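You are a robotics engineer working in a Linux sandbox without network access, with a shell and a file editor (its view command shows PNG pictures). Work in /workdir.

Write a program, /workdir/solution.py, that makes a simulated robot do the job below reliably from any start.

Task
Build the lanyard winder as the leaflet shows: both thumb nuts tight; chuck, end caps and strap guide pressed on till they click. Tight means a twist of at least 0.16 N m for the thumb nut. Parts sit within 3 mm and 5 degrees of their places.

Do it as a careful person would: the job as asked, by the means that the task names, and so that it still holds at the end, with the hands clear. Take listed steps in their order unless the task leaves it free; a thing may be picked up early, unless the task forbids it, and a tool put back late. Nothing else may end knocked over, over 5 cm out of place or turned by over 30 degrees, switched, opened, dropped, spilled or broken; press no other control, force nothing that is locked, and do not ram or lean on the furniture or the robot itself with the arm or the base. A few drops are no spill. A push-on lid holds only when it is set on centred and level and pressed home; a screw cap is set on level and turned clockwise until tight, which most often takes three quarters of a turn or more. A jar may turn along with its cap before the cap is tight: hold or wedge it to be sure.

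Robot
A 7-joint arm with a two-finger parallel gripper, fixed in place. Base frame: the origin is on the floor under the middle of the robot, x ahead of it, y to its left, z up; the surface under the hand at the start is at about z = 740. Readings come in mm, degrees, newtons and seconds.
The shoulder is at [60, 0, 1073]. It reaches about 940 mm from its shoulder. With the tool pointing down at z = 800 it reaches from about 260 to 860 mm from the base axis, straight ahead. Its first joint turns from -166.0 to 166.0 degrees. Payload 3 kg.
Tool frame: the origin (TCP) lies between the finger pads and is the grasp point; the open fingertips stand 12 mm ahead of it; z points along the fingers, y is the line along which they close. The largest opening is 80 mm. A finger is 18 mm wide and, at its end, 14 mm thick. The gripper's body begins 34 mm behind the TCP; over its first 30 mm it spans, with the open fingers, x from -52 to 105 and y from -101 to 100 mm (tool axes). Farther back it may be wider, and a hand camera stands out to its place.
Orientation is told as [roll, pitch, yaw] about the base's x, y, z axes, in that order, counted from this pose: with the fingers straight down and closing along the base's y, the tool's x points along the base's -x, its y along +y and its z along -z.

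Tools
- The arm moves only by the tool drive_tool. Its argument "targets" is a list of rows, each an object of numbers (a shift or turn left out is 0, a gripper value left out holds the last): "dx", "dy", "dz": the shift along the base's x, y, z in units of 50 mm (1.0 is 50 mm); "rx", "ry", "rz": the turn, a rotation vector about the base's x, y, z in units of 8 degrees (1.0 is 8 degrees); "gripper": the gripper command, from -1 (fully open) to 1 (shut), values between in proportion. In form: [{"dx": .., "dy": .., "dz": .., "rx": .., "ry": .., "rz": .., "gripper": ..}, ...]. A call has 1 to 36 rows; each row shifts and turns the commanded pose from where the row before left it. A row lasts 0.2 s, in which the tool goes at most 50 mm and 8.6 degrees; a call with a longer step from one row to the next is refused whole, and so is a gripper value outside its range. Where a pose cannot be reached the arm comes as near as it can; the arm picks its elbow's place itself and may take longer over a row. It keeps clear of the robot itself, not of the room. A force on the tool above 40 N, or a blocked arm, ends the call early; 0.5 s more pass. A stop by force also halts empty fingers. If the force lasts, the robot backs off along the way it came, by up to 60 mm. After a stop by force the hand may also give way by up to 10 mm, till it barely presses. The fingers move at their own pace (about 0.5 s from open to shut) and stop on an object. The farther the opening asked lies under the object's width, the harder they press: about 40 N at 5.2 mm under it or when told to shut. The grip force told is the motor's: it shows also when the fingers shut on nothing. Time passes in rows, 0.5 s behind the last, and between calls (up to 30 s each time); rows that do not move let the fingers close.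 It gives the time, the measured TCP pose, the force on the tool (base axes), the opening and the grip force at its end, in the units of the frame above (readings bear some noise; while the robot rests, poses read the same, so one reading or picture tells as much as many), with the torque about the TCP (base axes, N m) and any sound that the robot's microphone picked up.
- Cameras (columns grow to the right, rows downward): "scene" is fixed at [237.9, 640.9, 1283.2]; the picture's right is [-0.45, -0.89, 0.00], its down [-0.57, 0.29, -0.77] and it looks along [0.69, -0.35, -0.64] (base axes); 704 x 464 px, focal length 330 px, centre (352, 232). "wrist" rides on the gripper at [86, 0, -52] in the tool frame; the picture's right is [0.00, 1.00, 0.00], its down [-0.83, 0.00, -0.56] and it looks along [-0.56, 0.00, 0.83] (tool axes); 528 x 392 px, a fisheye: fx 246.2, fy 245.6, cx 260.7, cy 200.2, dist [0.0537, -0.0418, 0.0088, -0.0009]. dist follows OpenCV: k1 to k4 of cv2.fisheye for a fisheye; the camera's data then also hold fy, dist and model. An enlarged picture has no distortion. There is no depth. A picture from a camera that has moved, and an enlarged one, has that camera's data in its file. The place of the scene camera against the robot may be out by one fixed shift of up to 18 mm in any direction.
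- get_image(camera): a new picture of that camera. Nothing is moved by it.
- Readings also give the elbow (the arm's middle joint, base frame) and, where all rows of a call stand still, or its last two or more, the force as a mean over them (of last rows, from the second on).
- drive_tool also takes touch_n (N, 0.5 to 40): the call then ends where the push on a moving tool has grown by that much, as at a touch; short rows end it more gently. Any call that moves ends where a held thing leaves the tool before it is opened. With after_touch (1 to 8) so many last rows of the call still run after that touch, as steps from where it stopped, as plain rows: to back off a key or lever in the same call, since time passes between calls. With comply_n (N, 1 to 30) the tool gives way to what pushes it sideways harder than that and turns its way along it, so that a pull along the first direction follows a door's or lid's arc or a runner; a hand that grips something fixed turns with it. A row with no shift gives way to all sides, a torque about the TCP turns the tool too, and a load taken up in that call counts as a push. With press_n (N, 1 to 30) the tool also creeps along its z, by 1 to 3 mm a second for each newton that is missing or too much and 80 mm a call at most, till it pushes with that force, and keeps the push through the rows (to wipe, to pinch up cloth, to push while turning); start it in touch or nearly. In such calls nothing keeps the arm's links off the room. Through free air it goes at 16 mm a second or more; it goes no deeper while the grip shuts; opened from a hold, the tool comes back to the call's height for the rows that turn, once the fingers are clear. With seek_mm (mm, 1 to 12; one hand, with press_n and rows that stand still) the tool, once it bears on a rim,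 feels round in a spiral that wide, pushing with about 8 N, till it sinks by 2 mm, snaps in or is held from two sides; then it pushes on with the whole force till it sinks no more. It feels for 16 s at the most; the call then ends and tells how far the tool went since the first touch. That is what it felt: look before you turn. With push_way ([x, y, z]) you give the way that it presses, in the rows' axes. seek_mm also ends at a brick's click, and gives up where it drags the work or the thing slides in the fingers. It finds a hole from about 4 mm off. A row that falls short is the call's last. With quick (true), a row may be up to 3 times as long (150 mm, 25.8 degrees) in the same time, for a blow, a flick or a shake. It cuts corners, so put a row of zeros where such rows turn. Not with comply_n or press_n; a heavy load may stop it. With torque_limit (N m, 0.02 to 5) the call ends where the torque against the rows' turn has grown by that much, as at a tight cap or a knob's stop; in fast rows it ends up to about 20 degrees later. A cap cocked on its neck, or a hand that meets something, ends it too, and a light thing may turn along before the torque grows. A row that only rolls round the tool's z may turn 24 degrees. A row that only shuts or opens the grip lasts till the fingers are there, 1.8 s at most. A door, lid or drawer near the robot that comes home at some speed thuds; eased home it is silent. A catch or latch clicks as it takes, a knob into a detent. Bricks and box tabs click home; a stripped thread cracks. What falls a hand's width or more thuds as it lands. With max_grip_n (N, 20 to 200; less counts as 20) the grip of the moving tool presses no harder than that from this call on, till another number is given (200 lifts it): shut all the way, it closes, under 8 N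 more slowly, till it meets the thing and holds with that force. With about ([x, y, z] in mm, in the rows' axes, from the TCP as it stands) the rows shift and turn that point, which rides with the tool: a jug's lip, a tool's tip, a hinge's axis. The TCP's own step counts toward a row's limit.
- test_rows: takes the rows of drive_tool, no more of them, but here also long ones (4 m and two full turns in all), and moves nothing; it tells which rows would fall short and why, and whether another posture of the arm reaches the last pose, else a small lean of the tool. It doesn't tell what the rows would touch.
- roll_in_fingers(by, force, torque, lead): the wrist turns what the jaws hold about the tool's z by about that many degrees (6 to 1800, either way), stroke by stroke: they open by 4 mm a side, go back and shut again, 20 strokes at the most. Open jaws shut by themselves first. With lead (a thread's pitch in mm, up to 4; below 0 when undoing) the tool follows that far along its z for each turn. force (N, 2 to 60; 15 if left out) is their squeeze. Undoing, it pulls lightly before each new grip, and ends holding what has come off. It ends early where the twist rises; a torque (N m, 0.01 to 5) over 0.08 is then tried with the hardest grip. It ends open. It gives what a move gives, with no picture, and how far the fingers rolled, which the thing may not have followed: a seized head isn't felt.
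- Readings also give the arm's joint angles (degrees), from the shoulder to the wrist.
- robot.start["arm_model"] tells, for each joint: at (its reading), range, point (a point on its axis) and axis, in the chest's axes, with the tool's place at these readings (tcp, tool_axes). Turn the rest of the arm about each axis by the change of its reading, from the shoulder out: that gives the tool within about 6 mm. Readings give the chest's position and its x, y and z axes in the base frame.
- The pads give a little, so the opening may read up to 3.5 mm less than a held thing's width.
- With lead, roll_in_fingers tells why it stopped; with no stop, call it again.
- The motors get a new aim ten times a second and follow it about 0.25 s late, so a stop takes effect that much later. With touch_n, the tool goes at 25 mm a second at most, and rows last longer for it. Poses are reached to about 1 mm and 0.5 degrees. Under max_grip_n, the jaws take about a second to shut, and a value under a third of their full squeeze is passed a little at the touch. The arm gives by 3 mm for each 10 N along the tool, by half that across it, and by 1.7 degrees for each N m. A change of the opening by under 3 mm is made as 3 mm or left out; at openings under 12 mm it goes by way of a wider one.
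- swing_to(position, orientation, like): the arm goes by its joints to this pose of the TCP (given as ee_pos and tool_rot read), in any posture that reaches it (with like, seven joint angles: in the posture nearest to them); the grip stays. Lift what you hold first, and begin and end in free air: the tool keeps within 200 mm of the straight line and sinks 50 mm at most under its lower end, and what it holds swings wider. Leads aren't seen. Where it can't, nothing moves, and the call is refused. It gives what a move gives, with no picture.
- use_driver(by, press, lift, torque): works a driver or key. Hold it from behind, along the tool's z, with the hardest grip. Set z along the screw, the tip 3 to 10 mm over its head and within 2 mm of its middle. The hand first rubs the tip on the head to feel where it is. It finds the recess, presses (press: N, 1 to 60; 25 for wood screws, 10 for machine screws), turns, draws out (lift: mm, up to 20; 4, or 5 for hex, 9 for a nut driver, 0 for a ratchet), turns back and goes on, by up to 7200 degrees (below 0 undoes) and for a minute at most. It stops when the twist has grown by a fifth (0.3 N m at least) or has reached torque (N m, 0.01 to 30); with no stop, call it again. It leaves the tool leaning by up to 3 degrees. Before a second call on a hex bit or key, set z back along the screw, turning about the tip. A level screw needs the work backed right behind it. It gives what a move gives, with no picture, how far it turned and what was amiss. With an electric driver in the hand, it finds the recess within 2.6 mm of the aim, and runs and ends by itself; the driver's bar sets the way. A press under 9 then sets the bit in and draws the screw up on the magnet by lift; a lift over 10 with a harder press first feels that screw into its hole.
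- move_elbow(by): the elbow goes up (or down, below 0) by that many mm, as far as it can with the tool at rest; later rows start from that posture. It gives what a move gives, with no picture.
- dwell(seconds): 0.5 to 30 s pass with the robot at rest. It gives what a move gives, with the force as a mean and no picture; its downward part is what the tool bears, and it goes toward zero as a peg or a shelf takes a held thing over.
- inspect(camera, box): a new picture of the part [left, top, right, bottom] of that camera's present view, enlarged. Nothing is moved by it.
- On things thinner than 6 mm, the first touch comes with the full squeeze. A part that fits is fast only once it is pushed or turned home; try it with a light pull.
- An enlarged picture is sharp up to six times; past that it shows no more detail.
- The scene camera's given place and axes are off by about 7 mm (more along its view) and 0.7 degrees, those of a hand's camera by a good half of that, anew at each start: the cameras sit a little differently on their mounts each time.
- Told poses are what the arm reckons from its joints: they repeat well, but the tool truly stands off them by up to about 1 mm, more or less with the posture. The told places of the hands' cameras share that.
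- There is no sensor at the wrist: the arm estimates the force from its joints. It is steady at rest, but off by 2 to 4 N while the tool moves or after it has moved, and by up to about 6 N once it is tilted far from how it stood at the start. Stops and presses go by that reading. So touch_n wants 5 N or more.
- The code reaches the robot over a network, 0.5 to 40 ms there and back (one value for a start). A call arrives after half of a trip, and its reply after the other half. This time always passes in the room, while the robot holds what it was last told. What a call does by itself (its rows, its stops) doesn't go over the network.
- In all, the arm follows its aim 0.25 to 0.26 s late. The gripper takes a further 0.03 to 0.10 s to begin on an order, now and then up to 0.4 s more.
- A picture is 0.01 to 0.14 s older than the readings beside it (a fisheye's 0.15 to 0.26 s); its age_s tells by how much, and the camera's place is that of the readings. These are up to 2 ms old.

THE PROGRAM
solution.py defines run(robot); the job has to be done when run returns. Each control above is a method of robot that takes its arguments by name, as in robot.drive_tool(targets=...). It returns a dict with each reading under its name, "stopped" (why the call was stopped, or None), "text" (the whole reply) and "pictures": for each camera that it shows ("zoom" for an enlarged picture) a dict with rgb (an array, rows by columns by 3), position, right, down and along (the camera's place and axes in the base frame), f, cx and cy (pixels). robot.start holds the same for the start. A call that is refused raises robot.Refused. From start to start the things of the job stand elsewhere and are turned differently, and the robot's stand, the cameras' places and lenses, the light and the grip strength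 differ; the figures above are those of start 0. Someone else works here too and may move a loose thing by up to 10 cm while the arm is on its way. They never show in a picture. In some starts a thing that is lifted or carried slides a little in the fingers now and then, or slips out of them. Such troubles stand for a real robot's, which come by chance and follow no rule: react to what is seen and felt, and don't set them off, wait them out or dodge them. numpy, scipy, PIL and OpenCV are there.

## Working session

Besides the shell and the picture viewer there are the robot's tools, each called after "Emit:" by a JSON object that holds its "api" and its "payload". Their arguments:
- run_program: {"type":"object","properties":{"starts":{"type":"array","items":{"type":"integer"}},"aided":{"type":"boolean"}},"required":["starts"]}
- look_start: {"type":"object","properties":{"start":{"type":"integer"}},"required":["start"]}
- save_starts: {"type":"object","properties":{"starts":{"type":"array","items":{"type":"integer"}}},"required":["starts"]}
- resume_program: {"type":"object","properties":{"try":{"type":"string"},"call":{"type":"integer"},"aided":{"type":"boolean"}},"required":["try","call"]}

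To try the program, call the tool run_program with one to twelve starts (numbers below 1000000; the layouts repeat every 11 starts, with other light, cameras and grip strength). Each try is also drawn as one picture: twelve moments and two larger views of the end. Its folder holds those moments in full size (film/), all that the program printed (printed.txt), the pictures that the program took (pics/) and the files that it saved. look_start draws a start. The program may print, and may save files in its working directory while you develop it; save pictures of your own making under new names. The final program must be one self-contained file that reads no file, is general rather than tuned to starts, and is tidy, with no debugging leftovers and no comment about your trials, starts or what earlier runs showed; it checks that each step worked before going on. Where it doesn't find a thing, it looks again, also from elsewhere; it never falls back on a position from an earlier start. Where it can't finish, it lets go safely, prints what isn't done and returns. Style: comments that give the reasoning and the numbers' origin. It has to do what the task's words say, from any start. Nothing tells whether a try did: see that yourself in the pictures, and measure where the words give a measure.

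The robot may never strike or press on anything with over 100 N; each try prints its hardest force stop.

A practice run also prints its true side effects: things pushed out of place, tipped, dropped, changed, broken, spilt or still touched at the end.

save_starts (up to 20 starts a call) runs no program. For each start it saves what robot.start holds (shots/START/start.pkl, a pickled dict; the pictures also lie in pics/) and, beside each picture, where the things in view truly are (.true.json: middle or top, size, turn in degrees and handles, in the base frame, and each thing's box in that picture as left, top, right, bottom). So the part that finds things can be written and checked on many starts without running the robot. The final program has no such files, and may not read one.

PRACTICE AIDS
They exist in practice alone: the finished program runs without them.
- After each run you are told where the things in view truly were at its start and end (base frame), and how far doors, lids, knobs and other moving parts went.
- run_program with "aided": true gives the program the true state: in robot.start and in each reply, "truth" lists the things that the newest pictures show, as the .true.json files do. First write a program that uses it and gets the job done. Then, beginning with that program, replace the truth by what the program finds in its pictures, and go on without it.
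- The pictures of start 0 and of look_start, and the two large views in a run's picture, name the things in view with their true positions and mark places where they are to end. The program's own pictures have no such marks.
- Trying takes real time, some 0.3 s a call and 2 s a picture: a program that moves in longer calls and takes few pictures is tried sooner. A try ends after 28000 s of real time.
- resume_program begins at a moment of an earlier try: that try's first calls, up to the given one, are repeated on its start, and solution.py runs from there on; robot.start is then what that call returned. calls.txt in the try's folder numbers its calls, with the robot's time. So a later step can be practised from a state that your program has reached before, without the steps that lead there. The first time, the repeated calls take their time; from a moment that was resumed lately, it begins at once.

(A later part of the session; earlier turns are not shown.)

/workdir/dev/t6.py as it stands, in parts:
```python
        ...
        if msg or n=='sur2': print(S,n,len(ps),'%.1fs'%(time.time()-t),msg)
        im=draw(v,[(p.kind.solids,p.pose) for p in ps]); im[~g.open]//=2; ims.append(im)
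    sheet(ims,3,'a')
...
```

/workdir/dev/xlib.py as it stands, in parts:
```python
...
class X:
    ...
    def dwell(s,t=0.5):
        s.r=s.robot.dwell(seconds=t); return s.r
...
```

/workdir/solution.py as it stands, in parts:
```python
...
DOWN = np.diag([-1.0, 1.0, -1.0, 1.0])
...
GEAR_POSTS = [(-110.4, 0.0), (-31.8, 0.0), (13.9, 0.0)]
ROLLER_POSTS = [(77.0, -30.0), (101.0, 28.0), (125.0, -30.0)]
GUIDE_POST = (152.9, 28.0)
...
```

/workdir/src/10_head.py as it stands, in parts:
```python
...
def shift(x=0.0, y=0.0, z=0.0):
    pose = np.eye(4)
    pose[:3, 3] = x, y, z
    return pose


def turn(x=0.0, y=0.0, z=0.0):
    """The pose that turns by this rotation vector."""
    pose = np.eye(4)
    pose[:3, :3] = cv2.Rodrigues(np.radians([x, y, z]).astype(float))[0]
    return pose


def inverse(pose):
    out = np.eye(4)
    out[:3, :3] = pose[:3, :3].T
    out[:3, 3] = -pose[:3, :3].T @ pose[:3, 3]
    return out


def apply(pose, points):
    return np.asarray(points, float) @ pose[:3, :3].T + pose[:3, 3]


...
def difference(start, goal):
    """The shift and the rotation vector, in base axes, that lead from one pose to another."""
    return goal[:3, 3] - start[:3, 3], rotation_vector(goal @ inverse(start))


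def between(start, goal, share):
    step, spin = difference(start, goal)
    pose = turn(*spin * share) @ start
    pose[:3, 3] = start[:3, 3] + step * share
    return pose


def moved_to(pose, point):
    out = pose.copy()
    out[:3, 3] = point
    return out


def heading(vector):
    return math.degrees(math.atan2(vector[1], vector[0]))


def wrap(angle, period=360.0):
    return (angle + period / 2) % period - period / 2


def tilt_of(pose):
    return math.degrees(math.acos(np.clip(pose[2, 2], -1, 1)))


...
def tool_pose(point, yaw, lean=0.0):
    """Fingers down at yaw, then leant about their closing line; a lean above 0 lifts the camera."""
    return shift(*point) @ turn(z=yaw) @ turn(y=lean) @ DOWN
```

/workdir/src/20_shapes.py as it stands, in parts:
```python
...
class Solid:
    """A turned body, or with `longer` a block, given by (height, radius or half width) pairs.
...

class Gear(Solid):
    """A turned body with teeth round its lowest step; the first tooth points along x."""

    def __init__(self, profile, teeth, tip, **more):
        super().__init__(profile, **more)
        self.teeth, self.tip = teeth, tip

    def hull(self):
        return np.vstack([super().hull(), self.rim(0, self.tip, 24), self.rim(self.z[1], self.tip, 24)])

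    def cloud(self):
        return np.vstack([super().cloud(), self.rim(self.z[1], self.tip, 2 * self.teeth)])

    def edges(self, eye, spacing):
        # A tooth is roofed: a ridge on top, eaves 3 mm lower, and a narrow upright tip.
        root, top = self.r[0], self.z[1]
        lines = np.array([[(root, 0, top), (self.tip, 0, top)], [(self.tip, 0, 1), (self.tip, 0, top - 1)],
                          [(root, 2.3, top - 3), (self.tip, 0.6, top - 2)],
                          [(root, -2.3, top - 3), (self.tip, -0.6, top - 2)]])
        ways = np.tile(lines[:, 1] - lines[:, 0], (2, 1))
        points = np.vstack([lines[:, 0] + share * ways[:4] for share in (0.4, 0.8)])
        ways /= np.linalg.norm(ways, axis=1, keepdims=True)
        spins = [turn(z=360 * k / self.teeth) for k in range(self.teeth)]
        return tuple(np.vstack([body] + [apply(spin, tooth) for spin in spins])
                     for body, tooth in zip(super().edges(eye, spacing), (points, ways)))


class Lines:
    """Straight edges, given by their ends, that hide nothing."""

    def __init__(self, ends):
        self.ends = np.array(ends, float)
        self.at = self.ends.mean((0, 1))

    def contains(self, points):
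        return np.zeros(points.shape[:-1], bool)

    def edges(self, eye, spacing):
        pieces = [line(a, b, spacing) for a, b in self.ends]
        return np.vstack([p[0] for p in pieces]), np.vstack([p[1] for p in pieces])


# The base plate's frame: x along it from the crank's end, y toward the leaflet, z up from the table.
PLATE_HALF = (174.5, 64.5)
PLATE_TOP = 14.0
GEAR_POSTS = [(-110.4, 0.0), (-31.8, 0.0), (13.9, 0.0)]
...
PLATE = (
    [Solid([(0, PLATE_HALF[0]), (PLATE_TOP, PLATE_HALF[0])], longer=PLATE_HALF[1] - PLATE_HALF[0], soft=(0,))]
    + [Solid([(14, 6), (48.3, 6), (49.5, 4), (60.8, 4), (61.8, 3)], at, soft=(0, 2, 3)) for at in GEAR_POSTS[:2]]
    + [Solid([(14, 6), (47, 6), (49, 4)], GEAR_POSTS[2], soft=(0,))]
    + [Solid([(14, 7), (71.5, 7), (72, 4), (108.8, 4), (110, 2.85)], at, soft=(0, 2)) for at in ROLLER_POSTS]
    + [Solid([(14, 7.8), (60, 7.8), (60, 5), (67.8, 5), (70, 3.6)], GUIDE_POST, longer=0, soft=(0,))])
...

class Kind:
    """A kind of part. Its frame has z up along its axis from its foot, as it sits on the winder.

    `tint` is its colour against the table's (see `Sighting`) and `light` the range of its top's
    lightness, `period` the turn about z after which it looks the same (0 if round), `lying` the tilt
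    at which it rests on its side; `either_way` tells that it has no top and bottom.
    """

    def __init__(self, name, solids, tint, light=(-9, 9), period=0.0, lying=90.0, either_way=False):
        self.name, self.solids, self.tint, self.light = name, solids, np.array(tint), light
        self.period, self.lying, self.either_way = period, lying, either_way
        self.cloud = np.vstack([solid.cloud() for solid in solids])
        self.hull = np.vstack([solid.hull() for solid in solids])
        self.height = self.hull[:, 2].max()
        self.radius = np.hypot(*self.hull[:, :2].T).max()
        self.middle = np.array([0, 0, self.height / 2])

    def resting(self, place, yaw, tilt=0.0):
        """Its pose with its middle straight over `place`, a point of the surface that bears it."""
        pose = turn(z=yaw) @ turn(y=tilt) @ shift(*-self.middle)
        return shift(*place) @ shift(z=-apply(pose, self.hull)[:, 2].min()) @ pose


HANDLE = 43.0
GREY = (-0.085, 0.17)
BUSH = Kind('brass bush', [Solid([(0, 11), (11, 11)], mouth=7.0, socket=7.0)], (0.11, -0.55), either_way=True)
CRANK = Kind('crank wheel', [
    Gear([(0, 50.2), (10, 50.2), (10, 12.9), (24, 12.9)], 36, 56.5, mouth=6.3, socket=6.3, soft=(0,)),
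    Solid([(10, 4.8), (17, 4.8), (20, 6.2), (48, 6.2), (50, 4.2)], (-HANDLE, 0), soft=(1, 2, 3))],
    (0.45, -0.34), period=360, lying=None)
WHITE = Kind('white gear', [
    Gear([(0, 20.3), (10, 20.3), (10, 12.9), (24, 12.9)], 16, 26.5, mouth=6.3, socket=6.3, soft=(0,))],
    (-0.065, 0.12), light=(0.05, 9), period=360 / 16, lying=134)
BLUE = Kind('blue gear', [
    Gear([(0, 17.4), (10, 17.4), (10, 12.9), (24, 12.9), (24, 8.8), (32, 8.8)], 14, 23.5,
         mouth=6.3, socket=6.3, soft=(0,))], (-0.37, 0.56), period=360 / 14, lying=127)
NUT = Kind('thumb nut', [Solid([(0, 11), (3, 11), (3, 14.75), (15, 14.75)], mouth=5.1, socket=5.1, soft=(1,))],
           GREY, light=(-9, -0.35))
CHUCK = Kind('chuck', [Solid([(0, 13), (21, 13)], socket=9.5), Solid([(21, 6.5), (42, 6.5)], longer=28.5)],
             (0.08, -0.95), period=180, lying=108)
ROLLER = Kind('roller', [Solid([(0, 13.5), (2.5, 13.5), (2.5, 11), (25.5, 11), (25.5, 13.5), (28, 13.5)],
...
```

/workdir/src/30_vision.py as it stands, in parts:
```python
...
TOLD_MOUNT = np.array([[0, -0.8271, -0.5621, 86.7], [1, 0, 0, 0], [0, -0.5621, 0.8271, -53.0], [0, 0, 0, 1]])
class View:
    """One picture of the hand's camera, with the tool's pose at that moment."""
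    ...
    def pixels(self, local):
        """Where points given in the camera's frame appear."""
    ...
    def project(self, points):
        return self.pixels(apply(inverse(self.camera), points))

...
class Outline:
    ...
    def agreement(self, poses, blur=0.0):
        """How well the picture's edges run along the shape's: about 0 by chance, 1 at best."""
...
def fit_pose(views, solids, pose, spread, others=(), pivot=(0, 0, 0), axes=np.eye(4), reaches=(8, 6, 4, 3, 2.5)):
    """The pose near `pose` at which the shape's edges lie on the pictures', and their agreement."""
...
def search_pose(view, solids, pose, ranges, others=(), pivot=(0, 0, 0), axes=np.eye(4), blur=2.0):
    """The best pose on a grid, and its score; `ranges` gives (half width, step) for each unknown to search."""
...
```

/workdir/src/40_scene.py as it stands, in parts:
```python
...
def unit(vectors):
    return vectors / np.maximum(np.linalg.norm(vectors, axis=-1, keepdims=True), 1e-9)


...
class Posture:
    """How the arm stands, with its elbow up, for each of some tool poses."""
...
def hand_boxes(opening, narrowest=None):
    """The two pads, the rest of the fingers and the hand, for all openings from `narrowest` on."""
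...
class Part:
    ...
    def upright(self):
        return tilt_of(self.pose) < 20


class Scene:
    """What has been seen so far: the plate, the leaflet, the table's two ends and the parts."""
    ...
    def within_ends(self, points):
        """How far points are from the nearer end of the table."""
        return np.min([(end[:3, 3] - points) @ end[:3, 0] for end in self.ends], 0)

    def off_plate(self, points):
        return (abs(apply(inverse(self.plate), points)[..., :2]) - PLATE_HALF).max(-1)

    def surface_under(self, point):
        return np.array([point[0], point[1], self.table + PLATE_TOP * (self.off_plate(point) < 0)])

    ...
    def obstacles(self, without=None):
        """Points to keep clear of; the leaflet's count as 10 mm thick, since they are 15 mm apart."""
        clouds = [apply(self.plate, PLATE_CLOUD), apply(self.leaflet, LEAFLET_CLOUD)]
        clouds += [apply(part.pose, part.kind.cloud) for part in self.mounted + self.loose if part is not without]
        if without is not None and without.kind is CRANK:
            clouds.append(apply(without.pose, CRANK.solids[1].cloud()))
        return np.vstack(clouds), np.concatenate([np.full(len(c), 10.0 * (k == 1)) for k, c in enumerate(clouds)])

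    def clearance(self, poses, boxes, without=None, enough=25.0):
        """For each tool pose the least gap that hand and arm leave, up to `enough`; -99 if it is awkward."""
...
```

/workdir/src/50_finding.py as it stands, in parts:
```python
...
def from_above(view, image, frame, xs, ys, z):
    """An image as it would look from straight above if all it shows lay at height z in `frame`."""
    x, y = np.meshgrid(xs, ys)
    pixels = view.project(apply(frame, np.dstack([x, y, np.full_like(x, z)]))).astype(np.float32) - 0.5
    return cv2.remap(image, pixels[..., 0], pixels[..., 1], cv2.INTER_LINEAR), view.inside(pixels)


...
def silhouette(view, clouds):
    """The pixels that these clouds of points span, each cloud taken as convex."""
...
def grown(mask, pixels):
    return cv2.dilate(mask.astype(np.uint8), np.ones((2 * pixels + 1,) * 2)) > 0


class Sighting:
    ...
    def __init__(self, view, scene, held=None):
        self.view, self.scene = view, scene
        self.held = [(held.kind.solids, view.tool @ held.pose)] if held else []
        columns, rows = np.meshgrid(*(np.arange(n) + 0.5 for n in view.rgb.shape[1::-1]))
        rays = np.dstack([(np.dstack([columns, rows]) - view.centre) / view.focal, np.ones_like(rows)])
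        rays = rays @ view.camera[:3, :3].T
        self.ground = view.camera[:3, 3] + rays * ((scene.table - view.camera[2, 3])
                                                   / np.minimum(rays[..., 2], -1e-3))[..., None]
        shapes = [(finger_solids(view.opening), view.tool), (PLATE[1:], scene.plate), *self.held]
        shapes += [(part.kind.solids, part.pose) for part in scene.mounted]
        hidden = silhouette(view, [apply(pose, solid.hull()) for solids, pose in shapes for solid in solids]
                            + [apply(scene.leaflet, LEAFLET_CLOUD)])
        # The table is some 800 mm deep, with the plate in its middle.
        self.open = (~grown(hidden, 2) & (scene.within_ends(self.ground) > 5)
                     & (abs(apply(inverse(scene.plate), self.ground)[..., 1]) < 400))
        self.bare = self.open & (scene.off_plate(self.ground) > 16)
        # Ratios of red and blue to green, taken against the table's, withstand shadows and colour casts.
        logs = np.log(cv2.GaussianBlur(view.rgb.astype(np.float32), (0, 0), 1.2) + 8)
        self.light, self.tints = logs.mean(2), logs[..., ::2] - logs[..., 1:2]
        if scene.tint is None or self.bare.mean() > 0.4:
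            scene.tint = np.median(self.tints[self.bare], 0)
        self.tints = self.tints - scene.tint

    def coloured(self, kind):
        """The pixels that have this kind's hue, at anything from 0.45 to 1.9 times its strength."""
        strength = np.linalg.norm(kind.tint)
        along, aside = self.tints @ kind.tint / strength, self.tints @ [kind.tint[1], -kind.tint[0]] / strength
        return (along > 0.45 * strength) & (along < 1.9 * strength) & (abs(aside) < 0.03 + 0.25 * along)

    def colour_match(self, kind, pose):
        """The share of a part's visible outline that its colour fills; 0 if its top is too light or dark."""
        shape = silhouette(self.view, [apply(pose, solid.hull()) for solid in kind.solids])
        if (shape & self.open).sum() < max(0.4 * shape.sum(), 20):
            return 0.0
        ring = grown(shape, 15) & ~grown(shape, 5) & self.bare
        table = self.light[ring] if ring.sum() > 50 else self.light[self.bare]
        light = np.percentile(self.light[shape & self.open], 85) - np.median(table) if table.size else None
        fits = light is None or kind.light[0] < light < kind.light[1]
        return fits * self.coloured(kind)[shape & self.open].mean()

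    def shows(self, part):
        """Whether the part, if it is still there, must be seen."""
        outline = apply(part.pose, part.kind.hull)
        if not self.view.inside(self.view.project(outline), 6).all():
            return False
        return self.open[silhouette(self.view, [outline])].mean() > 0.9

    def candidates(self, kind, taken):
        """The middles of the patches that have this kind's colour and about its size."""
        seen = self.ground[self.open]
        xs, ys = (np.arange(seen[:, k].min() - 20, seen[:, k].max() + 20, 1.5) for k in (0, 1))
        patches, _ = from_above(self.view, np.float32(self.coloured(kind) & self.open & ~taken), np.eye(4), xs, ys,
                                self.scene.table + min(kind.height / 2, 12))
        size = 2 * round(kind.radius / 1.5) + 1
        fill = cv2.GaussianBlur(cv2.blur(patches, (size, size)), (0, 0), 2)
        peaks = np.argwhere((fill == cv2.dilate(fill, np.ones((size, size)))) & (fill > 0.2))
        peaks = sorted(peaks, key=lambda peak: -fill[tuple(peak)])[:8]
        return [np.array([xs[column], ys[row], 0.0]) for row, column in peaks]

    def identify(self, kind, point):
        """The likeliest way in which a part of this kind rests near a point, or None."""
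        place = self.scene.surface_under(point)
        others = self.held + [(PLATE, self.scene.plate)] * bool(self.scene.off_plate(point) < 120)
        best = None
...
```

```bash
cd /workdir && python3 - <<'E'
s=open('src/20_shapes.py').read()
old=s[s.index('class Gear(Solid):'):s.index('class Lines:')]
s=s.replace(old,'')
s=s.replace('''

# The base plate's frame''','''

class Teeth(Lines):
    """A gear's teeth, 10 mm high, the first along x. Each has a ridge, eaves 3 mm lower and a narrow tip."""

    def __init__(self, count, root, tip):
        tooth = np.array([[(root, 0, 10), (tip, 0, 10)], [(tip, 0, 1), (tip, 0, 9)],
                          [(root, 2.3, 7), (tip, 0.6, 8)], [(root, -2.3, 7), (tip, -0.6, 8)]])
        super().__init__(np.vstack([apply(turn(z=360 * k / count), tooth) for k in range(count)]))
        self.count = count

    def hull(self):
        return self.ends[1::4].reshape(-1, 3)

    def cloud(self):
        return self.ends[:, 1]


# The base plate's frame''',1)
s=s[:s.index('class Kind:')]+'''class Kind:
    """A kind of part. Its frame has z up along its axis from its foot, as it sits on the winder.

    `tint` is its colour against the table's (see `Sighting`) and `light` the range of its top's
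    lightness. `period` is the turn about z after which it looks the same (0 if round), `lying` the
    tilt at which it rests on its side; `either_way` tells that it has no top and bottom.
    """

    def __init__(self, name, solids, tint, light=(-9, 9), teeth=None, period=0.0, lying=90.0, either_way=False):
        self.name, self.solids, self.teeth, self.tint, self.light = name, solids, teeth, np.array(tint), light
        self.period, self.lying, self.either_way = period, lying, either_way
        self.hulls = [shape.hull() for shape in solids + [teeth] * bool(teeth)]
        self.cloud = np.vstack([shape.cloud() for shape in solids + [teeth] * bool(teeth)])
        self.hull = np.vstack(self.hulls)
        self.height = self.hull[:, 2].max()
        self.radius = np.hypot(*self.hull[:, :2].T).max()
        self.middle = np.array([0, 0, self.height / 2])

    def resting(self, place, yaw, tilt=0.0):
        """Its pose with its middle straight over `place`, a point of the surface that bears it."""
        pose = turn(z=yaw) @ turn(y=tilt) @ shift(*-self.middle)
        return shift(*place) @ shift(z=-apply(pose, self.hull)[:, 2].min()) @ pose


def wheel(root, *spigot):
    return Solid([(0, root), (10, root), (10, 12.9), (24, 12.9), *spigot], mouth=6.3, socket=6.3, soft=(0,))


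GREY = (-0.085, 0.17)
HANDLE = Solid([(10, 4.8), (17, 4.8), (20, 6.2), (48, 6.2), (50, 4.2)], (-43, 0), soft=(1, 2, 3))
BUSH = Kind('brass bush', [Solid([(0, 11), (11, 11)], mouth=7.0, socket=7.0)], (0.11, -0.55), either_way=True)
CRANK = Kind('crank wheel', [wheel(50.2), HANDLE], (0.45, -0.34), teeth=Teeth(36, 50.2, 56.5), period=360, lying=None)
WHITE = Kind('white gear', [wheel(20.3)], (-0.065, 0.12), (0.0, 9), Teeth(16, 20.3, 26.5), 360 / 16, lying=134)
BLUE = Kind('blue gear', [wheel(17.4, (24, 8.8), (32, 8.8))], (-0.37, 0.56), teeth=Teeth(14, 17.4, 23.5),
            period=360 / 14, lying=124)
NUT = Kind('thumb nut', [Solid([(0, 11), (3, 11), (3, 14.75), (15, 14.75)], mouth=5.1, socket=5.1, soft=(1,))],
           GREY, (-9, -0.35))
CHUCK = Kind('chuck', [Solid([(0, 13), (21, 13)], socket=9.5), Solid([(21, 6.5), (42, 6.5)], longer=28.5)],
             (0.08, -0.95), period=180, lying=108)
ROLLER = Kind('roller', [Solid([(0, 13.5), (2.5, 13.5), (2.5, 11), (25.5, 11), (25.5, 13.5), (28, 13.5)],
                               mouth=5.2, socket=5.2)], GREY, (-0.4, 0.2), either_way=True)
CAP = Kind('end cap', [Solid([(0, 8), (12, 8), (14, 6)], socket=4.8)], (0.66, 0.04))
GUIDE = Kind('strap guide', [Solid([(0, 10), (15, 10)], longer=0)] + [
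    Solid([(15, 3.4), (42, 3.4)], (6.2 * i, 6.2 * j), longer=0, soft=(0,)) for i in (-1, 1) for j in (-1, 1)],
    (-0.71, 0.17), period=90)
KINDS = [CRANK, CHUCK, WHITE, BLUE, GUIDE, ROLLER, NUT, BUSH, CAP]


'''
open('src/20_shapes.py','w').write(s)
s=open('src/40_scene.py').read()
s=s.replace("CRANK.solids[1].cloud()","HANDLE.cloud()")
open('src/40_scene.py','w').write(s)
s=open('src/50_finding.py').read()
s=s[:s.index('    def coloured(self, kind):')]+'''    def coloured(self, kind):
        """The pixels that have this kind's hue, at anything from 0.45 to 1.9 times its strength."""
        if kind not in self.colours:
            strength = np.linalg.norm(kind.tint)
            along, aside = self.tints @ kind.tint / strength, self.tints @ [kind.tint[1], -kind.tint[0]] / strength
            # The plate's green is half way to the strap guide's.
            least = np.where(self.bare, 0.45, 0.8) if kind is GUIDE else 0.45
            self.colours[kind] = (along > least * strength) & (along < 1.9 * strength) & (abs(aside) < 0.03 + 0.25 * along)
        return self.colours[kind]

    def covered(self, kind, pose):
        return silhouette(self.view, [apply(pose, hull) for hull in kind.hulls])

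    def colour_match(self, kind, pose):
        """How much better the kind's colour fills a part's outline than the ring round it; 0 if too light or dark."""
        shape = self.covered(kind, pose)
        filled = shape & self.open & self.coloured(kind)
        if filled.sum() < max(0.15 * shape.sum(), 20):
            return 0.0
        width = max(2, round(0.15 * math.sqrt(shape.sum())))
        ring = grown(shape, 3 * width) & ~grown(shape, width) & self.open
        table = self.light[ring & self.bare] if (ring & self.bare).sum() > 50 else self.light[self.bare]
        if table.size and not kind.light[0] < np.percentile(self.light[filled], 80) - np.median(table) < kind.light[1]:
            return 0.0
        return filled.sum() / (shape & self.open).sum() - (ring & self.coloured(kind)).sum() / (ring.sum() + 1)

    def shows(self, part):
        """Whether the part, if it is still there, must be seen."""
        inside = self.view.inside(self.view.project(apply(part.pose, part.kind.hull)), 6).all()
        return inside and self.open[self.covered(part.kind, part.pose)].mean() > 0.9

    def candidates(self, kind, taken):
        """The middles of the patches that have this kind's colour and about its size."""
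        seen = self.ground[self.open]
        xs, ys = (np.arange(seen[:, k].min() - 20, seen[:, k].max() + 20, 1.5) for k in (0, 1))
        patches, _ = from_above(self.view, np.float32(self.coloured(kind) & self.open & ~taken), np.eye(4), xs, ys,
                                self.scene.table + min(kind.height / 2, 12))
        size = 2 * round(kind.radius / 1.5) + 1
        fill = cv2.GaussianBlur(cv2.blur(patches, (size, size)), (0, 0), 2)
        fill -= cv2.blur(patches, (3 * size, 3 * size))
        peaks = np.argwhere((fill == cv2.dilate(fill, np.ones((size, size)))) & (fill > 0.16))
        peaks = sorted(peaks, key=lambda peak: -fill[tuple(peak)])[:8]
        return [np.array([xs[column], ys[row], 0.0]) for row, column in peaks]

    def identify(self, kind, point):
        """The likeliest way in which a part of this kind rests near a point, or None."""
        place = self.scene.surface_under(point)
        others = self.held + [(PLATE, self.scene.plate)] * bool(self.scene.off_plate(point) < 120)
        best = None
        for tilt in [t for t in (0, kind.lying, 180)[:3 - kind.either_way] if t is not None]:
            if tilt == kind.lying:
                period = 360 / (1 + kind.either_way)
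            else:
                period = 0 if kind.teeth else kind.period
            poses = [kind.resting(place, yaw, tilt) for yaw in np.arange(0, period or 1, 30)]
            pose, edges = locate(self.view, kind, poses, 6 + 0.2 * kind.radius, 15 * bool(period), others)
            colour = self.colour_match(kind, pose)
            # Parts are laid out on their feet, so another attitude has to fit clearly better.
            score = edges + 0.5 * colour - 0.06 * (tilt != 0)
            if edges > 0.35 and colour > 0.25 and score > (best.score if best else 0.75):
                best = Part(kind, pose, score)
            if best and best.score > 1.15:
                break
        return best

    def parts(self):
        """All loose parts in the picture; the larger kinds claim their pixels first."""
        found, taken = [], np.zeros_like(self.open)
        for kind in KINDS if self.open.any() else []:
            for point in self.candidates(kind, taken):
                part = self.identify(kind, point)
                if part is None:
                    continue
                rivals = [other for other in found if np.linalg.norm(other.middle - part.middle) < 15]
                if all(other.score < part.score for other in rivals):
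                    found = [other for other in found if other not in rivals] + [part]
                    if part.score > 1.1 or kind is CRANK:
                        taken |= grown(self.covered(kind, part.pose), 2)
        return found


def spin_gear(view, kind, pose, others):
    """A gear's pose turned about its axis till the crank's handle, and then the teeth, fit the picture."""
    others = [(kind.solids[:1], pose), *others]
    if kind is CRANK:
        pose = max((search_pose(view, [HANDLE], pose @ turn(z=yaw), [None] * 5 + [(15, 1)], others, axes=pose, blur=1)
                    for yaw in range(0, 360, 30)), key=lambda trial: trial[1])[0]
    pitch = 360 / kind.teeth.count
    return search_pose(view, [kind.teeth], pose, [None] * 5 + [(pitch / 2, pitch / 40)], others, axes=pose, blur=1)[0]


def locate(view, kind, poses, slack, swing, others):
    """A resting part's pose within `slack` mm and `swing` degrees of one of some poses, and its agreement."""
    solids = kind.solids[:1] if kind.teeth else kind.solids
    pixel = np.linalg.norm(view.camera[:3, 3] - poses[0][:3, 3]) / view.focal[0]
    step = max(2 * pixel, slack / 7)
    turns = (swing, min(np.degrees(step / kind.radius), swing / 3)) if swing else None
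    trials = [search_pose(view, solids, pose, [(slack, step), (slack, step), None, None, None, turns],
                          others, kind.middle, blur=round(0.6 * step / pixel)) for pose in poses]
    pose = max(trials, key=lambda trial: trial[1])[0]
    pose, edges = fit_pose([view], solids, pose, (3, 3, 0.4, 0, 0, 5 * bool(swing)), others, kind.middle,
                           reaches=np.geomspace(max(1.5 * step / pixel, 4), 2.5, 5))
    return (spin_gear(view, kind, pose, others) if kind.teeth else pose), edges


'''
s=s.replace("        self.view, self.scene = view, scene\n","        self.view, self.scene, self.colours = view, scene, {}\n")
open('src/50_finding.py','w').write(s)
E
sed -i 's/(p.kind.solids,p.pose) for p in ps/(p.kind.solids+[p.kind.teeth]*bool(p.kind.teeth),p.pose) for p in ps/' dev/t6.py
(python3 dev/t6.py 11 12 13 14 15 > /tmp/a.txt &  python3 dev/t6.py 16 17 18 19 20 21 >/tmp/b.txt; wait); cat /tmp/a.txt /tmp/b.txt
```

```text
11 sur0 5 1.6s  FALSE blue gear [630.28 489.14 755.26] t180 0.85;
11 sur2 9 1.2s 
11 sur3 7 1.4s  FALSE thumb nut [ 386.63 -168.17  746.76] t180 0.97;
12 sur1 8 1.2s  FALSE blue gear [415.92 379.36 756.31] t180 1.10;
12 sur2 9 1.6s  MISS brass bush [437. 208. 745.];
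12 whole 8 1.2s  FALSE crank wheel [729.24 464.98 765.3 ] t180 0.84; FALSE blue gear [416.55 379.39 756.31] t180 1.05; FALSE strap guide [ 749.75 -118.22  750.32] t90 0.80;
13 sur0 6 0.9s  FALSE white gear [621.9  -77.54 752.3 ] t180 1.12; FALSE blue gear [ 716.9  -171.69  756.3 ] t180 1.01;
13 sur1 8 1.2s  FALSE blue gear [ 717.29 -171.49  756.3 ] t180 0.94; MISS brass bush [ 593. -134.  745.];
13 sur2 9 1.5s 
13 whole 6 1.6s  MISS roller [ 506. -632.  754.];
14 sur2 11 1.7s  FALSE thumb nut [ 530.97 -982.6   747.95] t0 1.13; MISS brass bush [ 398. -309.  745.];
14 sur3 10 2.1s  FALSE thumb nut [ 649.03 -862.56  747.94] t0 0.89;
14 whole 9 1.8s  FALSE end cap [ 452.04 -699.98  747.44] t180 1.13;
15 sur0 4 2.6s  FALSE blue gear [573.36 553.12 755.79] t180 0.85; MISS crank wheel [824. 417. 765.];
15 sur2 10 1.6s  MISS brass bush [441.  11. 745.];
15 whole 8 1.4s  FALSE thumb nut [ 583.23 -206.48  754.57] t89 0.90; MISS roller [ 785. -166.  754.];
crank wheel  7 min [ 0.86  0.39  0.05 -0.5 ] med [ 1.08  0.85  1.07 -0.  ] max [1.12 0.88 1.95 0.75]
white gear   9 min [ 1.07  0.67  0.36 -1.31] med [1.13 0.77 0.47 0.13] max [1.17 0.84 2.19 0.87]
brass bush   37 min [1.02 0.3  0.21 0.  ] med [1.29 0.8  0.9  0.  ] max [1.39 0.89 1.74 0.  ]
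blue gear    6 min [ 0.83  0.74  0.42 -1.14] med [1.   0.8  1.02 0.39] max [1.07 0.83 1.36 1.5 ]
thumb nut    22 min [1.23 0.61 0.14 0.  ] med [1.32 0.79 1.05 0.  ] max [1.36 0.88 2.39 0.  ]
end cap      38 min [1.08 0.61 0.18 0.  ] med [1.23 0.76 1.   0.  ] max [1.32 0.88 2.19 0.  ]
strap guide  9 min [   0.83    0.76    0.23 -179.32] med [1.07 0.79 0.81 0.2 ] max [1.24 0.87 1.82 2.24]
roller       34 min [0.8  0.64 0.05 0.  ] med [1.16 0.79 1.11 0.  ] max [1.4  0.98 3.82 0.  ]
chuck        9 min [ 1.07  0.81  0.21 -0.32] med [1.13 0.91 0.92 0.05] max [1.22 0.93 1.41 0.34]
16 sur0 6 2.3s  FALSE white gear [482.5  429.39 751.66] t180 1.08; FALSE brass bush [459.85 301.02 750.66] t90 1.11; FALSE brass bush [741.61 242.19 750.66] t90 1.10;
16 sur1 7 1.9s  MISS brass bush [459. 293. 745.];
16 sur2 12 1.7s 
16 whole 7 1.0s  FALSE end cap [731.16  19.55 746.65] t180 1.11;
17 sur0 5 2.2s  FALSE blue gear [503.62 301.53 755.5 ] t180 0.96;
17 sur1 5 2.2s  FALSE white gear [589.67 270.41 751.5 ] t180 1.14;
17 sur2 10 1.8s  FALSE end cap [ 831.51 -190.94  747.5 ] t89 1.05;
17 whole 7 1.3s  FALSE end cap [ 832.38 -192.03  746.51] t0 1.08;
18 sur2 12 1.4s  FALSE strap guide [ 683.34 -289.54  760.8 ] t0 0.82;
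19 sur0 4 1.0s  MISS brass bush [625. -52. 745.];
19 sur1 6 1.2s  FALSE white gear [887.67 -15.05 751.6 ] t180 1.11; MISS brass bush [625. -52. 745.]; MISS brass bush [ 553. -131.  745.];
19 sur2 11 1.8s 
20 sur1 7 1.0s  FALSE blue gear [721.17 319.76 755.9 ] t180 1.00; MISS brass bush [501.  84. 745.];
20 sur2 10 1.7s 
20 whole 7 1.4s  FALSE crank wheel [485.94 257.89 764.91] t180 0.79;
21 sur2 10 1.9s 
21 sur3 7 1.1s  FALSE strap guide [ 658.06 -212.08  761.15] t180 1.06; MISS strap guide [ 657. -211.  750.];
21 whole 8 1.4s  FALSE brass bush [ 740.46 -204.33  751.17] t90 0.85; FALSE end cap [748.5  403.63 748.15] t89 0.81;
crank wheel  12 min [ 0.92  0.39  0.18 -0.75] med [ 1.05  0.72  0.72 -0.13] max [1.16 0.87 2.13 0.5 ]
blue gear    10 min [ 0.89  0.72  0.43 -1.79] med [ 0.94  0.77  0.75 -0.14] max [1.18 0.85 1.92 2.07]
brass bush   43 min [1.08 0.27 0.19 0.  ] med [1.28 0.78 1.17 0.  ] max [1.36 0.88 2.71 0.  ]
white gear   10 min [ 1.07  0.6   0.59 -1.44] med [ 1.11  0.78  0.92 -0.06] max [1.25 0.85 1.46 1.62]
end cap      43 min [1.08 0.65 0.16 0.  ] med [1.21 0.76 1.29 0.  ] max [1.35 0.88 2.54 0.  ]
chuck        10 min [ 1.09  0.8   0.36 -0.63] med [1.12 0.89 1.17 0.03] max [1.21 0.95 1.77 1.07]
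strap guide  10 min [   0.97    0.74    0.26 -177.68] med [1.07 0.79 0.79 0.18] max [1.2  0.84 1.68 0.83]
roller       48 min [0.9  0.6  0.15 0.  ] med [1.17 0.79 1.62 0.  ] max [1.3  0.97 3.41 0.  ]
thumb nut    30 min [1.21 0.61 0.37 0.  ] med [1.31 0.75 1.21 0.  ] max [1.38 0.92 1.97 0.  ]
```

```bash
cd /workdir
python3 - <<'E'
s=open('src/50_finding.py').read()
s=s.replace('''            # Parts are laid out on their feet, so another attitude has to fit clearly better.
            score = edges + 0.5 * colour - 0.06 * (tilt != 0)
            if edges > 0.35 and colour > 0.25 and score > (best.score if best else 0.75):''','''            # An unusual attitude has to fit clearly better; a gear on its head shows few edges to be judged by.
            usual = kind.lying if kind in (CHUCK, GUIDE) else 0
            score = edges + 0.5 * colour - (0.08 + 0.15 * (tilt == 180 and bool(kind.teeth))) * (tilt != usual)
            if edges > 0.35 and colour > 0.05 and score > (best.score if best else 0.75):''')
s=s.replace("if filled.sum() < max(0.15 * shape.sum(), 20):","if filled.sum() < 12 or (shape & self.open).sum() < 0.35 * shape.sum():")
s=s.replace('''            for point in self.candidates(kind, taken):
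                part''','''            points = self.candidates(kind, taken)
            # A glint can rob brass of its colour, so the places where parts were last seen are tried too.
            points += [part.middle for part in self.scene.loose if part.kind is kind and self.shows(part)
                       and all(math.dist(part.middle[:2], point[:2]) > 6 for point in points)]
            for point in points:
                part''')
open('src/50_finding.py','w').write(s)
E
cat > src/60_arm.py <<'E'
# ---------------------------------------------------------------- moving the arm


class Setback(Exception):
    """A try went wrong in a way that a fresh look and another try may mend."""


class Slipped(Setback):
    """The part has left the fingers."""


def glide(start, goal, shoulder, step):
    """Poses from one pose to another, `step` mm apart at most, turning the way that the last joint allows."""
    ends = []
    for pose, joint in zip((start, goal), Posture(np.array([start, goal]), shoulder).last_joint):
        way = pose[:3, 2]
        tilt = unit(np.cross([0, 0, -1], way)) * math.degrees(math.acos(np.clip(-way[2], -1, 1)))
        expected = heading(pose[:3, 3] - shoulder) - joint
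        yaw = expected + wrap(heading(-(turn(*-tilt) @ pose)[:3, 0]) - expected)
        ends.append(np.r_[pose[:3, 3], tilt, yaw])
    change = ends[1] - ends[0]
    # One degree moves the ends of the hand by 2 mm; a row may turn by 8.6 degrees.
    spin = np.linalg.norm(change[3:6]) + abs(change[6])
    count = max(1, math.ceil(max(np.linalg.norm(change[:3]) / step, spin / min(step / 2, 8))))
    return [shift(*x[:3]) @ turn(*x[3:6]) @ turn(z=x[6]) @ DOWN for x in np.linspace(*ends, count + 1)[1:]]


def raised(pose, height):
    return shift(z=height) @ pose


class Arm:
    """The robot's controls in terms of poses, with its latest readings."""

    def __init__(self, robot):
        self.robot = robot
        self.shoulder = np.add(robot.start['chest position'], robot.start['arm_model']['point'][0])
        self.mount = TOLD_MOUNT
        self.lens = View(robot.start['pictures']['wrist'], TOLD_MOUNT, 0)
        self.note(robot.start)

    def note(self, reply):
        self.reply = reply
        self.pose = shift(*reply['ee_pos'])
        self.pose[:3, :3] = Rotation.from_euler('xyz', reply['tool_rot'], degrees=True).as_matrix() @ DOWN[:3, :3]
        self.opening = reply['gripper_width']
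        self.force = np.array(reply['wrist_force'], float)
        return reply

    @property
    def height(self):
        return self.pose[2, 3]

    def drive(self, poses, **options):
        """Goes through some poses, one a row; tells whether it got to the last without a stop."""
        rows = []
        for last, pose in zip([self.pose] + poses, poses):
            step, spin = difference(last, pose)
            rows.append(dict(zip(('dx', 'dy', 'dz', 'rx', 'ry', 'rz'), map(float, np.r_[step / 50, spin / 8]))))
        for first in range(0, len(rows), 36):
            if self.note(self.robot.drive_tool(targets=rows[first:first + 36], **options))['stopped']:
                return False
        return True

    def move(self, goal, step, **options):
        return self.drive(glide(self.pose, goal, self.shoulder, step), **options)

    def feel(self, goal, touch=6.0):
        """Goes on till it touches, at 6 mm a second: stops come late, and at 25 mm a second they reach 80 N."""
        return self.move(goal, 1.2, touch_n=touch)

    def settle(self, goal, tolerance=0.35):
        """Trims the pose, since the joints' friction leaves it up to 2 mm short after a move."""
        for _ in range(4):
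            step, spin = difference(self.pose, goal)
            if np.linalg.norm(step * [1, 1, 0.5]) < tolerance and np.linalg.norm(spin) < 1.5 * tolerance:
                break
            if not self.move(goal, 4, touch_n=8):
                return False
        return True

    def grip(self, opening):
        self.note(self.robot.drive_tool(targets=[{'gripper': 1 - float(np.clip(opening, 0, 80)) / 40}]))

    def raise_elbow(self):
        """The elbow drifts sideways as the tool turns, while clearances are reckoned with it up."""
        if np.linalg.norm(Posture(self.pose[None], self.shoulder).elbow[0] - self.reply['elbow']) > 45:
            self.note(self.robot.move_elbow(by=200))

    def rest(self):
        """The fisheye's pictures are up to 0.26 s old, so the arm must have stood still that long."""
        self.note(self.robot.dwell(seconds=0.5))

    def look(self):
        return View(self.robot.get_image(camera='wrist')['pictures']['wrist'], self.mount, self.opening)

    def enlarge(self, point, radius):
        """An enlarged picture of what lies within `radius` mm of a point."""
        local = apply(inverse(self.pose @ self.mount), point)
        size = np.array(self.lens.rgb.shape[1::-1])
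        # Past six times there is no more detail, and the rim of the fisheye doesn't enlarge well.
        half = np.clip(self.lens.focal[0] * math.atan(radius / np.linalg.norm(local)), 48, 150)
        middle = np.clip(self.lens.pixels(local), np.array([40, 2]) + half, size - [40, 2] - half)
        box = [int(value) for value in np.r_[middle - half, middle + half]]
        return View(self.robot.inspect(camera='wrist', box=box)['pictures']['zoom'], self.mount, self.opening)


E
cat > src/70_plans.py <<'E'
# ---------------------------------------------------------------- planning

# Where an upright part is held, as (the TCP's height over its foot, its width there). The fingertips,
# 12.2 mm ahead, stay just above the table, a gear's disc, the roller's lower flange or the chuck's
# shoulder. Bush and strap guide are held high, so that the palm clears the posts and the end caps.
HOLDS = {BUSH: (16.0, 22), CRANK: (24.0, 25.8), WHITE: (24.0, 25.8), BLUE: (24.0, 25.8), NUT: (16.0, 29.5),
         CHUCK: (34.5, 13), ROLLER: (17.0, 22), CAP: (15.0, 16), GUIDE: (30.0, 19.2)}
# Where a part that is not upright is held, as (a height on its axis, its width there), and how far
# from upright it may be let go: under half the angle at which it would tip.
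SIDE_HOLDS = {BUSH: (5.5, 22, 20), CRANK: (5, 113, 0), WHITE: (5, 53, 25), BLUE: (5, 47, 25), NUT: (9, 29.5, 20),
              CHUCK: (33, 70, 13), ROLLER: (14, 22, 10), CAP: (8, 16, 15), GUIDE: (24, 19.2, 10)}
LEAST_GAP = 2.5


class Step:
    """A part to fit: on which post, the height of that post's top, and that of the part's foot once home."""

    def __init__(self, kind, where, post, entry, foot):
        self.kind, self.post, self.entry, self.foot = kind, post, entry, foot
        self.name = f'{kind.name} on {where}'


STEPS = (
    [Step(BUSH, f'gear post {k + 1}', GEAR_POSTS[k], entry, 14) for k, entry in enumerate((62, 62, 49))]
    + [Step(kind, f'gear post {k + 1}', GEAR_POSTS[k], entry, 25)
       for k, (kind, entry) in enumerate(((CRANK, 62), (WHITE, 62), (BLUE, 49)))]
    + [Step(NUT, f'gear post {k + 1}', GEAR_POSTS[k], 62, 49) for k in (0, 1)]
    + [Step(CHUCK, 'the blue gear', GEAR_POSTS[2], 57, 49)]
    + [Step(ROLLER, f'roller post {k + 1}', post, 110, 72) for k, post in enumerate(ROLLER_POSTS)]
    + [Step(CAP, f'roller post {k + 1}', post, 110, 100) for k, post in enumerate(ROLLER_POSTS)]
    + [Step(GUIDE, 'the square post', GUIDE_POST, 70, 60)])


class Grasp:
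    """A way to take a part: the tool's pose, the width between the pads, and where to put it down, if anywhere."""

    def __init__(self, tool, width, opening, cost=0.0, rest=None):
        self.tool, self.width, self.opening, self.cost, self.rest = tool, width, opening, cost, rest


def clear_of(tool, floor):
    """The tool's pose, raised as far as the fingertips need to stay 1.5 mm over a floor."""
    return raised(tool, max(0.0, floor + 1.5 - apply(tool, FINGERTIPS)[:, 2].min()))


def box_round(kind, pose):
    points = apply(pose, kind.hull)
    return np.array([[points.min(0), points.max(0)]]).transpose(0, 2, 1)


def hover_over(part, tool):
    """The pose over a grasp from which the part is looked at: the fingertips are 12 mm above it."""
    return clear_of(tool, apply(part.pose, part.kind.hull)[:, 2].max() + 12)


def seat_yaws(scene, step):
    """The turns against the plate in which a part may sit: as the leaflet shows, and gears in mesh."""
    kind = step.kind
    if not kind.period:
        return np.arange(0, 360, 10.0)
    first = 0.0
    if kind in (WHITE, BLUE):
        # The gears stand in a row along x: where the last one has a tooth, this one needs a gap.
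        last = next(part for part in reversed(scene.mounted) if part.kind.teeth)
        teeth = heading((inverse(scene.plate) @ last.pose)[:, 0]) * last.kind.teeth.count
        first = 180 + (180 - wrap(teeth)) / kind.teeth.count
    return first + np.arange(round(360 / kind.period)) * kind.period


def best_seat(scene, step, in_hand, opening):
    """The seat that leaves the hand most room, for a part held at `in_hand`, and that room."""
    seats = np.array([scene.plate @ shift(*step.post, step.foot) @ turn(z=yaw) for yaw in seat_yaws(scene, step)])
    tools = seats @ inverse(in_hand)
    boxes = hand_boxes(opening, HOLDS[step.kind][1])
    boxes[:2, 2, 1] -= 8  # The fingertips are meant to end close over the plate, the gears or a roller.
    gaps = np.minimum(scene.clearance(tools, boxes), scene.clearance(raised(tools, step.entry - step.foot + 12), boxes))
    merit = np.minimum(gaps, 14) - 0.01 * abs(Posture(tools, scene.shoulder).last_joint)
    return seats[merit.argmax()], gaps[merit.argmax()]


def grasps_of(scene, part, leans):
    """The grasps of a part, with these leans, that leave room all the way down; the easiest come first."""
    kind, grasps = part.kind, []
    floor = apply(part.pose, kind.hull)[:, 2].min()
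    if part.upright:
        height, width = HOLDS[kind]
        floor += 10 * bool(kind.teeth)
        period = 10 if kind.teeth or not kind.period else kind.period
        yaws = np.arange(0, 360, period) + heading(part.pose[:, 0]) + 90 * (kind is CHUCK)
    else:
        height, width, _ = SIDE_HOLDS[kind]
        on_head = tilt_of(part.pose) > 160
        yaws = heading(part.pose[:, 0 if on_head else 2]) + np.arange(0, 360, (kind.period or 15) if on_head else 180)
    opening = min(width + 14 + 5 * (kind is ROLLER), 80)
    for yaw, lean in itertools.product(yaws, leans if width < 75 else ()):
        tool = tool_pose(apply(part.pose, (0, 0, height)), yaw, lean)
        if part.upright:
            # A leaning hand reaches as deep past the part's axis as an upright one reaches down it.
            tool = raised(tool, -min(height - 2, 12) * abs(math.sin(math.radians(lean))))
        grasps.append(Grasp(clear_of(tool, floor), width, opening))
    if not grasps:
        return []
    boxes = hand_boxes(opening, width)
    for share in (0, 0.5, 1):
        gaps = scene.clearance([between(g.tool, hover_over(part, g.tool), share) for g in grasps], boxes, part)
        for grasp, gap in zip(grasps, gaps):
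            grasp.cost = max(grasp.cost, 2 * (14 - min(gap, 14)))
        grasps = [grasp for grasp, gap in zip(grasps, gaps) if gap >= LEAST_GAP]
        if not grasps:
            return []
    for grasp, joint in zip(grasps, Posture(np.array([g.tool for g in grasps]), scene.shoulder).last_joint):
        grasp.cost += 0.03 * abs(joint) + 0.3 * (180 - tilt_of(grasp.tool))
    return sorted(grasps, key=lambda grasp: grasp.cost)


def plan_to_fit(scene, part, step):
    """A grasp from straight above with which the part can go on to its post, or None."""
    if not part.upright:
        return None
    best = None
    for grasp in grasps_of(scene, part, [0]):
        if best and grasp.cost >= best.cost:
            break
        gap = best_seat(scene, step, inverse(grasp.tool) @ part.pose, grasp.opening - 6)[1]
        grasp.cost += 2 * (14 - min(gap, 14))
        if gap >= LEAST_GAP and (best is None or grasp.cost < best.cost):
            best = grasp
        if best and not part.kind.period:
            break
    return best


def free_places(scene, part):
    """Places on the table with room for the hand all round, within easy reach; the best come first."""
    places = apply(scene.plate, [(x, y, 0) for x in range(-480, 481, 30) for y in range(-320, 61, 30)])
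    points = scene.obstacles(part)[0]
    tall = points[:, 2] > scene.table + 52
    room = np.minimum(cdist(places[:, :2], points[~tall, :2]).min(1), cdist(places[:, :2], points[tall, :2]).min(1) - 60)
    room = np.minimum(room, scene.within_ends(places) - 100) - part.kind.radius
    reach = np.linalg.norm((places - scene.shoulder)[:, :2], axis=1)
    cost = abs(reach - 560) / 4 - np.minimum(room, 110) + np.linalg.norm(places - part.middle, axis=1) / 25
    chosen = []
    for k in np.argsort(cost):
        if room[k] > 25 and len(chosen) < 5 and all(np.linalg.norm(places[k] - other) > 70 for other in chosen):
            chosen.append(places[k])
    return chosen


def find_rest(scene, part, in_hand, opening, tilt, lack, places, goes_on):
    """A pose of this tilt in which the held part can be let go, `lack` degrees short of it, and then go on."""
    kind = part.kind
    closing = inverse(in_hand)[:3, 1]
    for place in places:
        rests, drops = [], []
        for yaw in np.arange(0, 360, 15):
            rest = kind.resting(place, yaw, tilt)
            if tilt not in (0, 180) and tilt_of(part.pose) > 160 or abs(tilt - tilt_of(part.pose)) < 5 and tilt:
                # It lies down as it is held, with the pads' faces upright.
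                rest = rest @ turn(z=wrap(90 - heading(closing), 360 if kind is CHUCK else 180))
            drop = turn(*rest[:3, :3] @ closing * lack) @ moved_to(rest, (0, 0, 0))
            drop = shift(*rest[:3, 3] * [1, 1, 0]) @ raised(drop, place[2] - apply(drop, kind.hull)[:, 2].min())
            rests.append(rest)
            drops.append(drop)
        tools = np.array(drops) @ inverse(in_hand)
        boxes = hand_boxes(opening, 0)
        gaps = np.minimum(scene.clearance(tools, boxes, part), scene.clearance(raised(tools, 60), boxes, part))
        posture = Posture(tools, scene.shoulder)
        for k in np.argsort(posture.strain):
            if gaps[k] >= LEAST_GAP and goes_on(Part(kind, rests[k])):
                return drops[k]
    return None


E
echo
```

```text
(no output)
```

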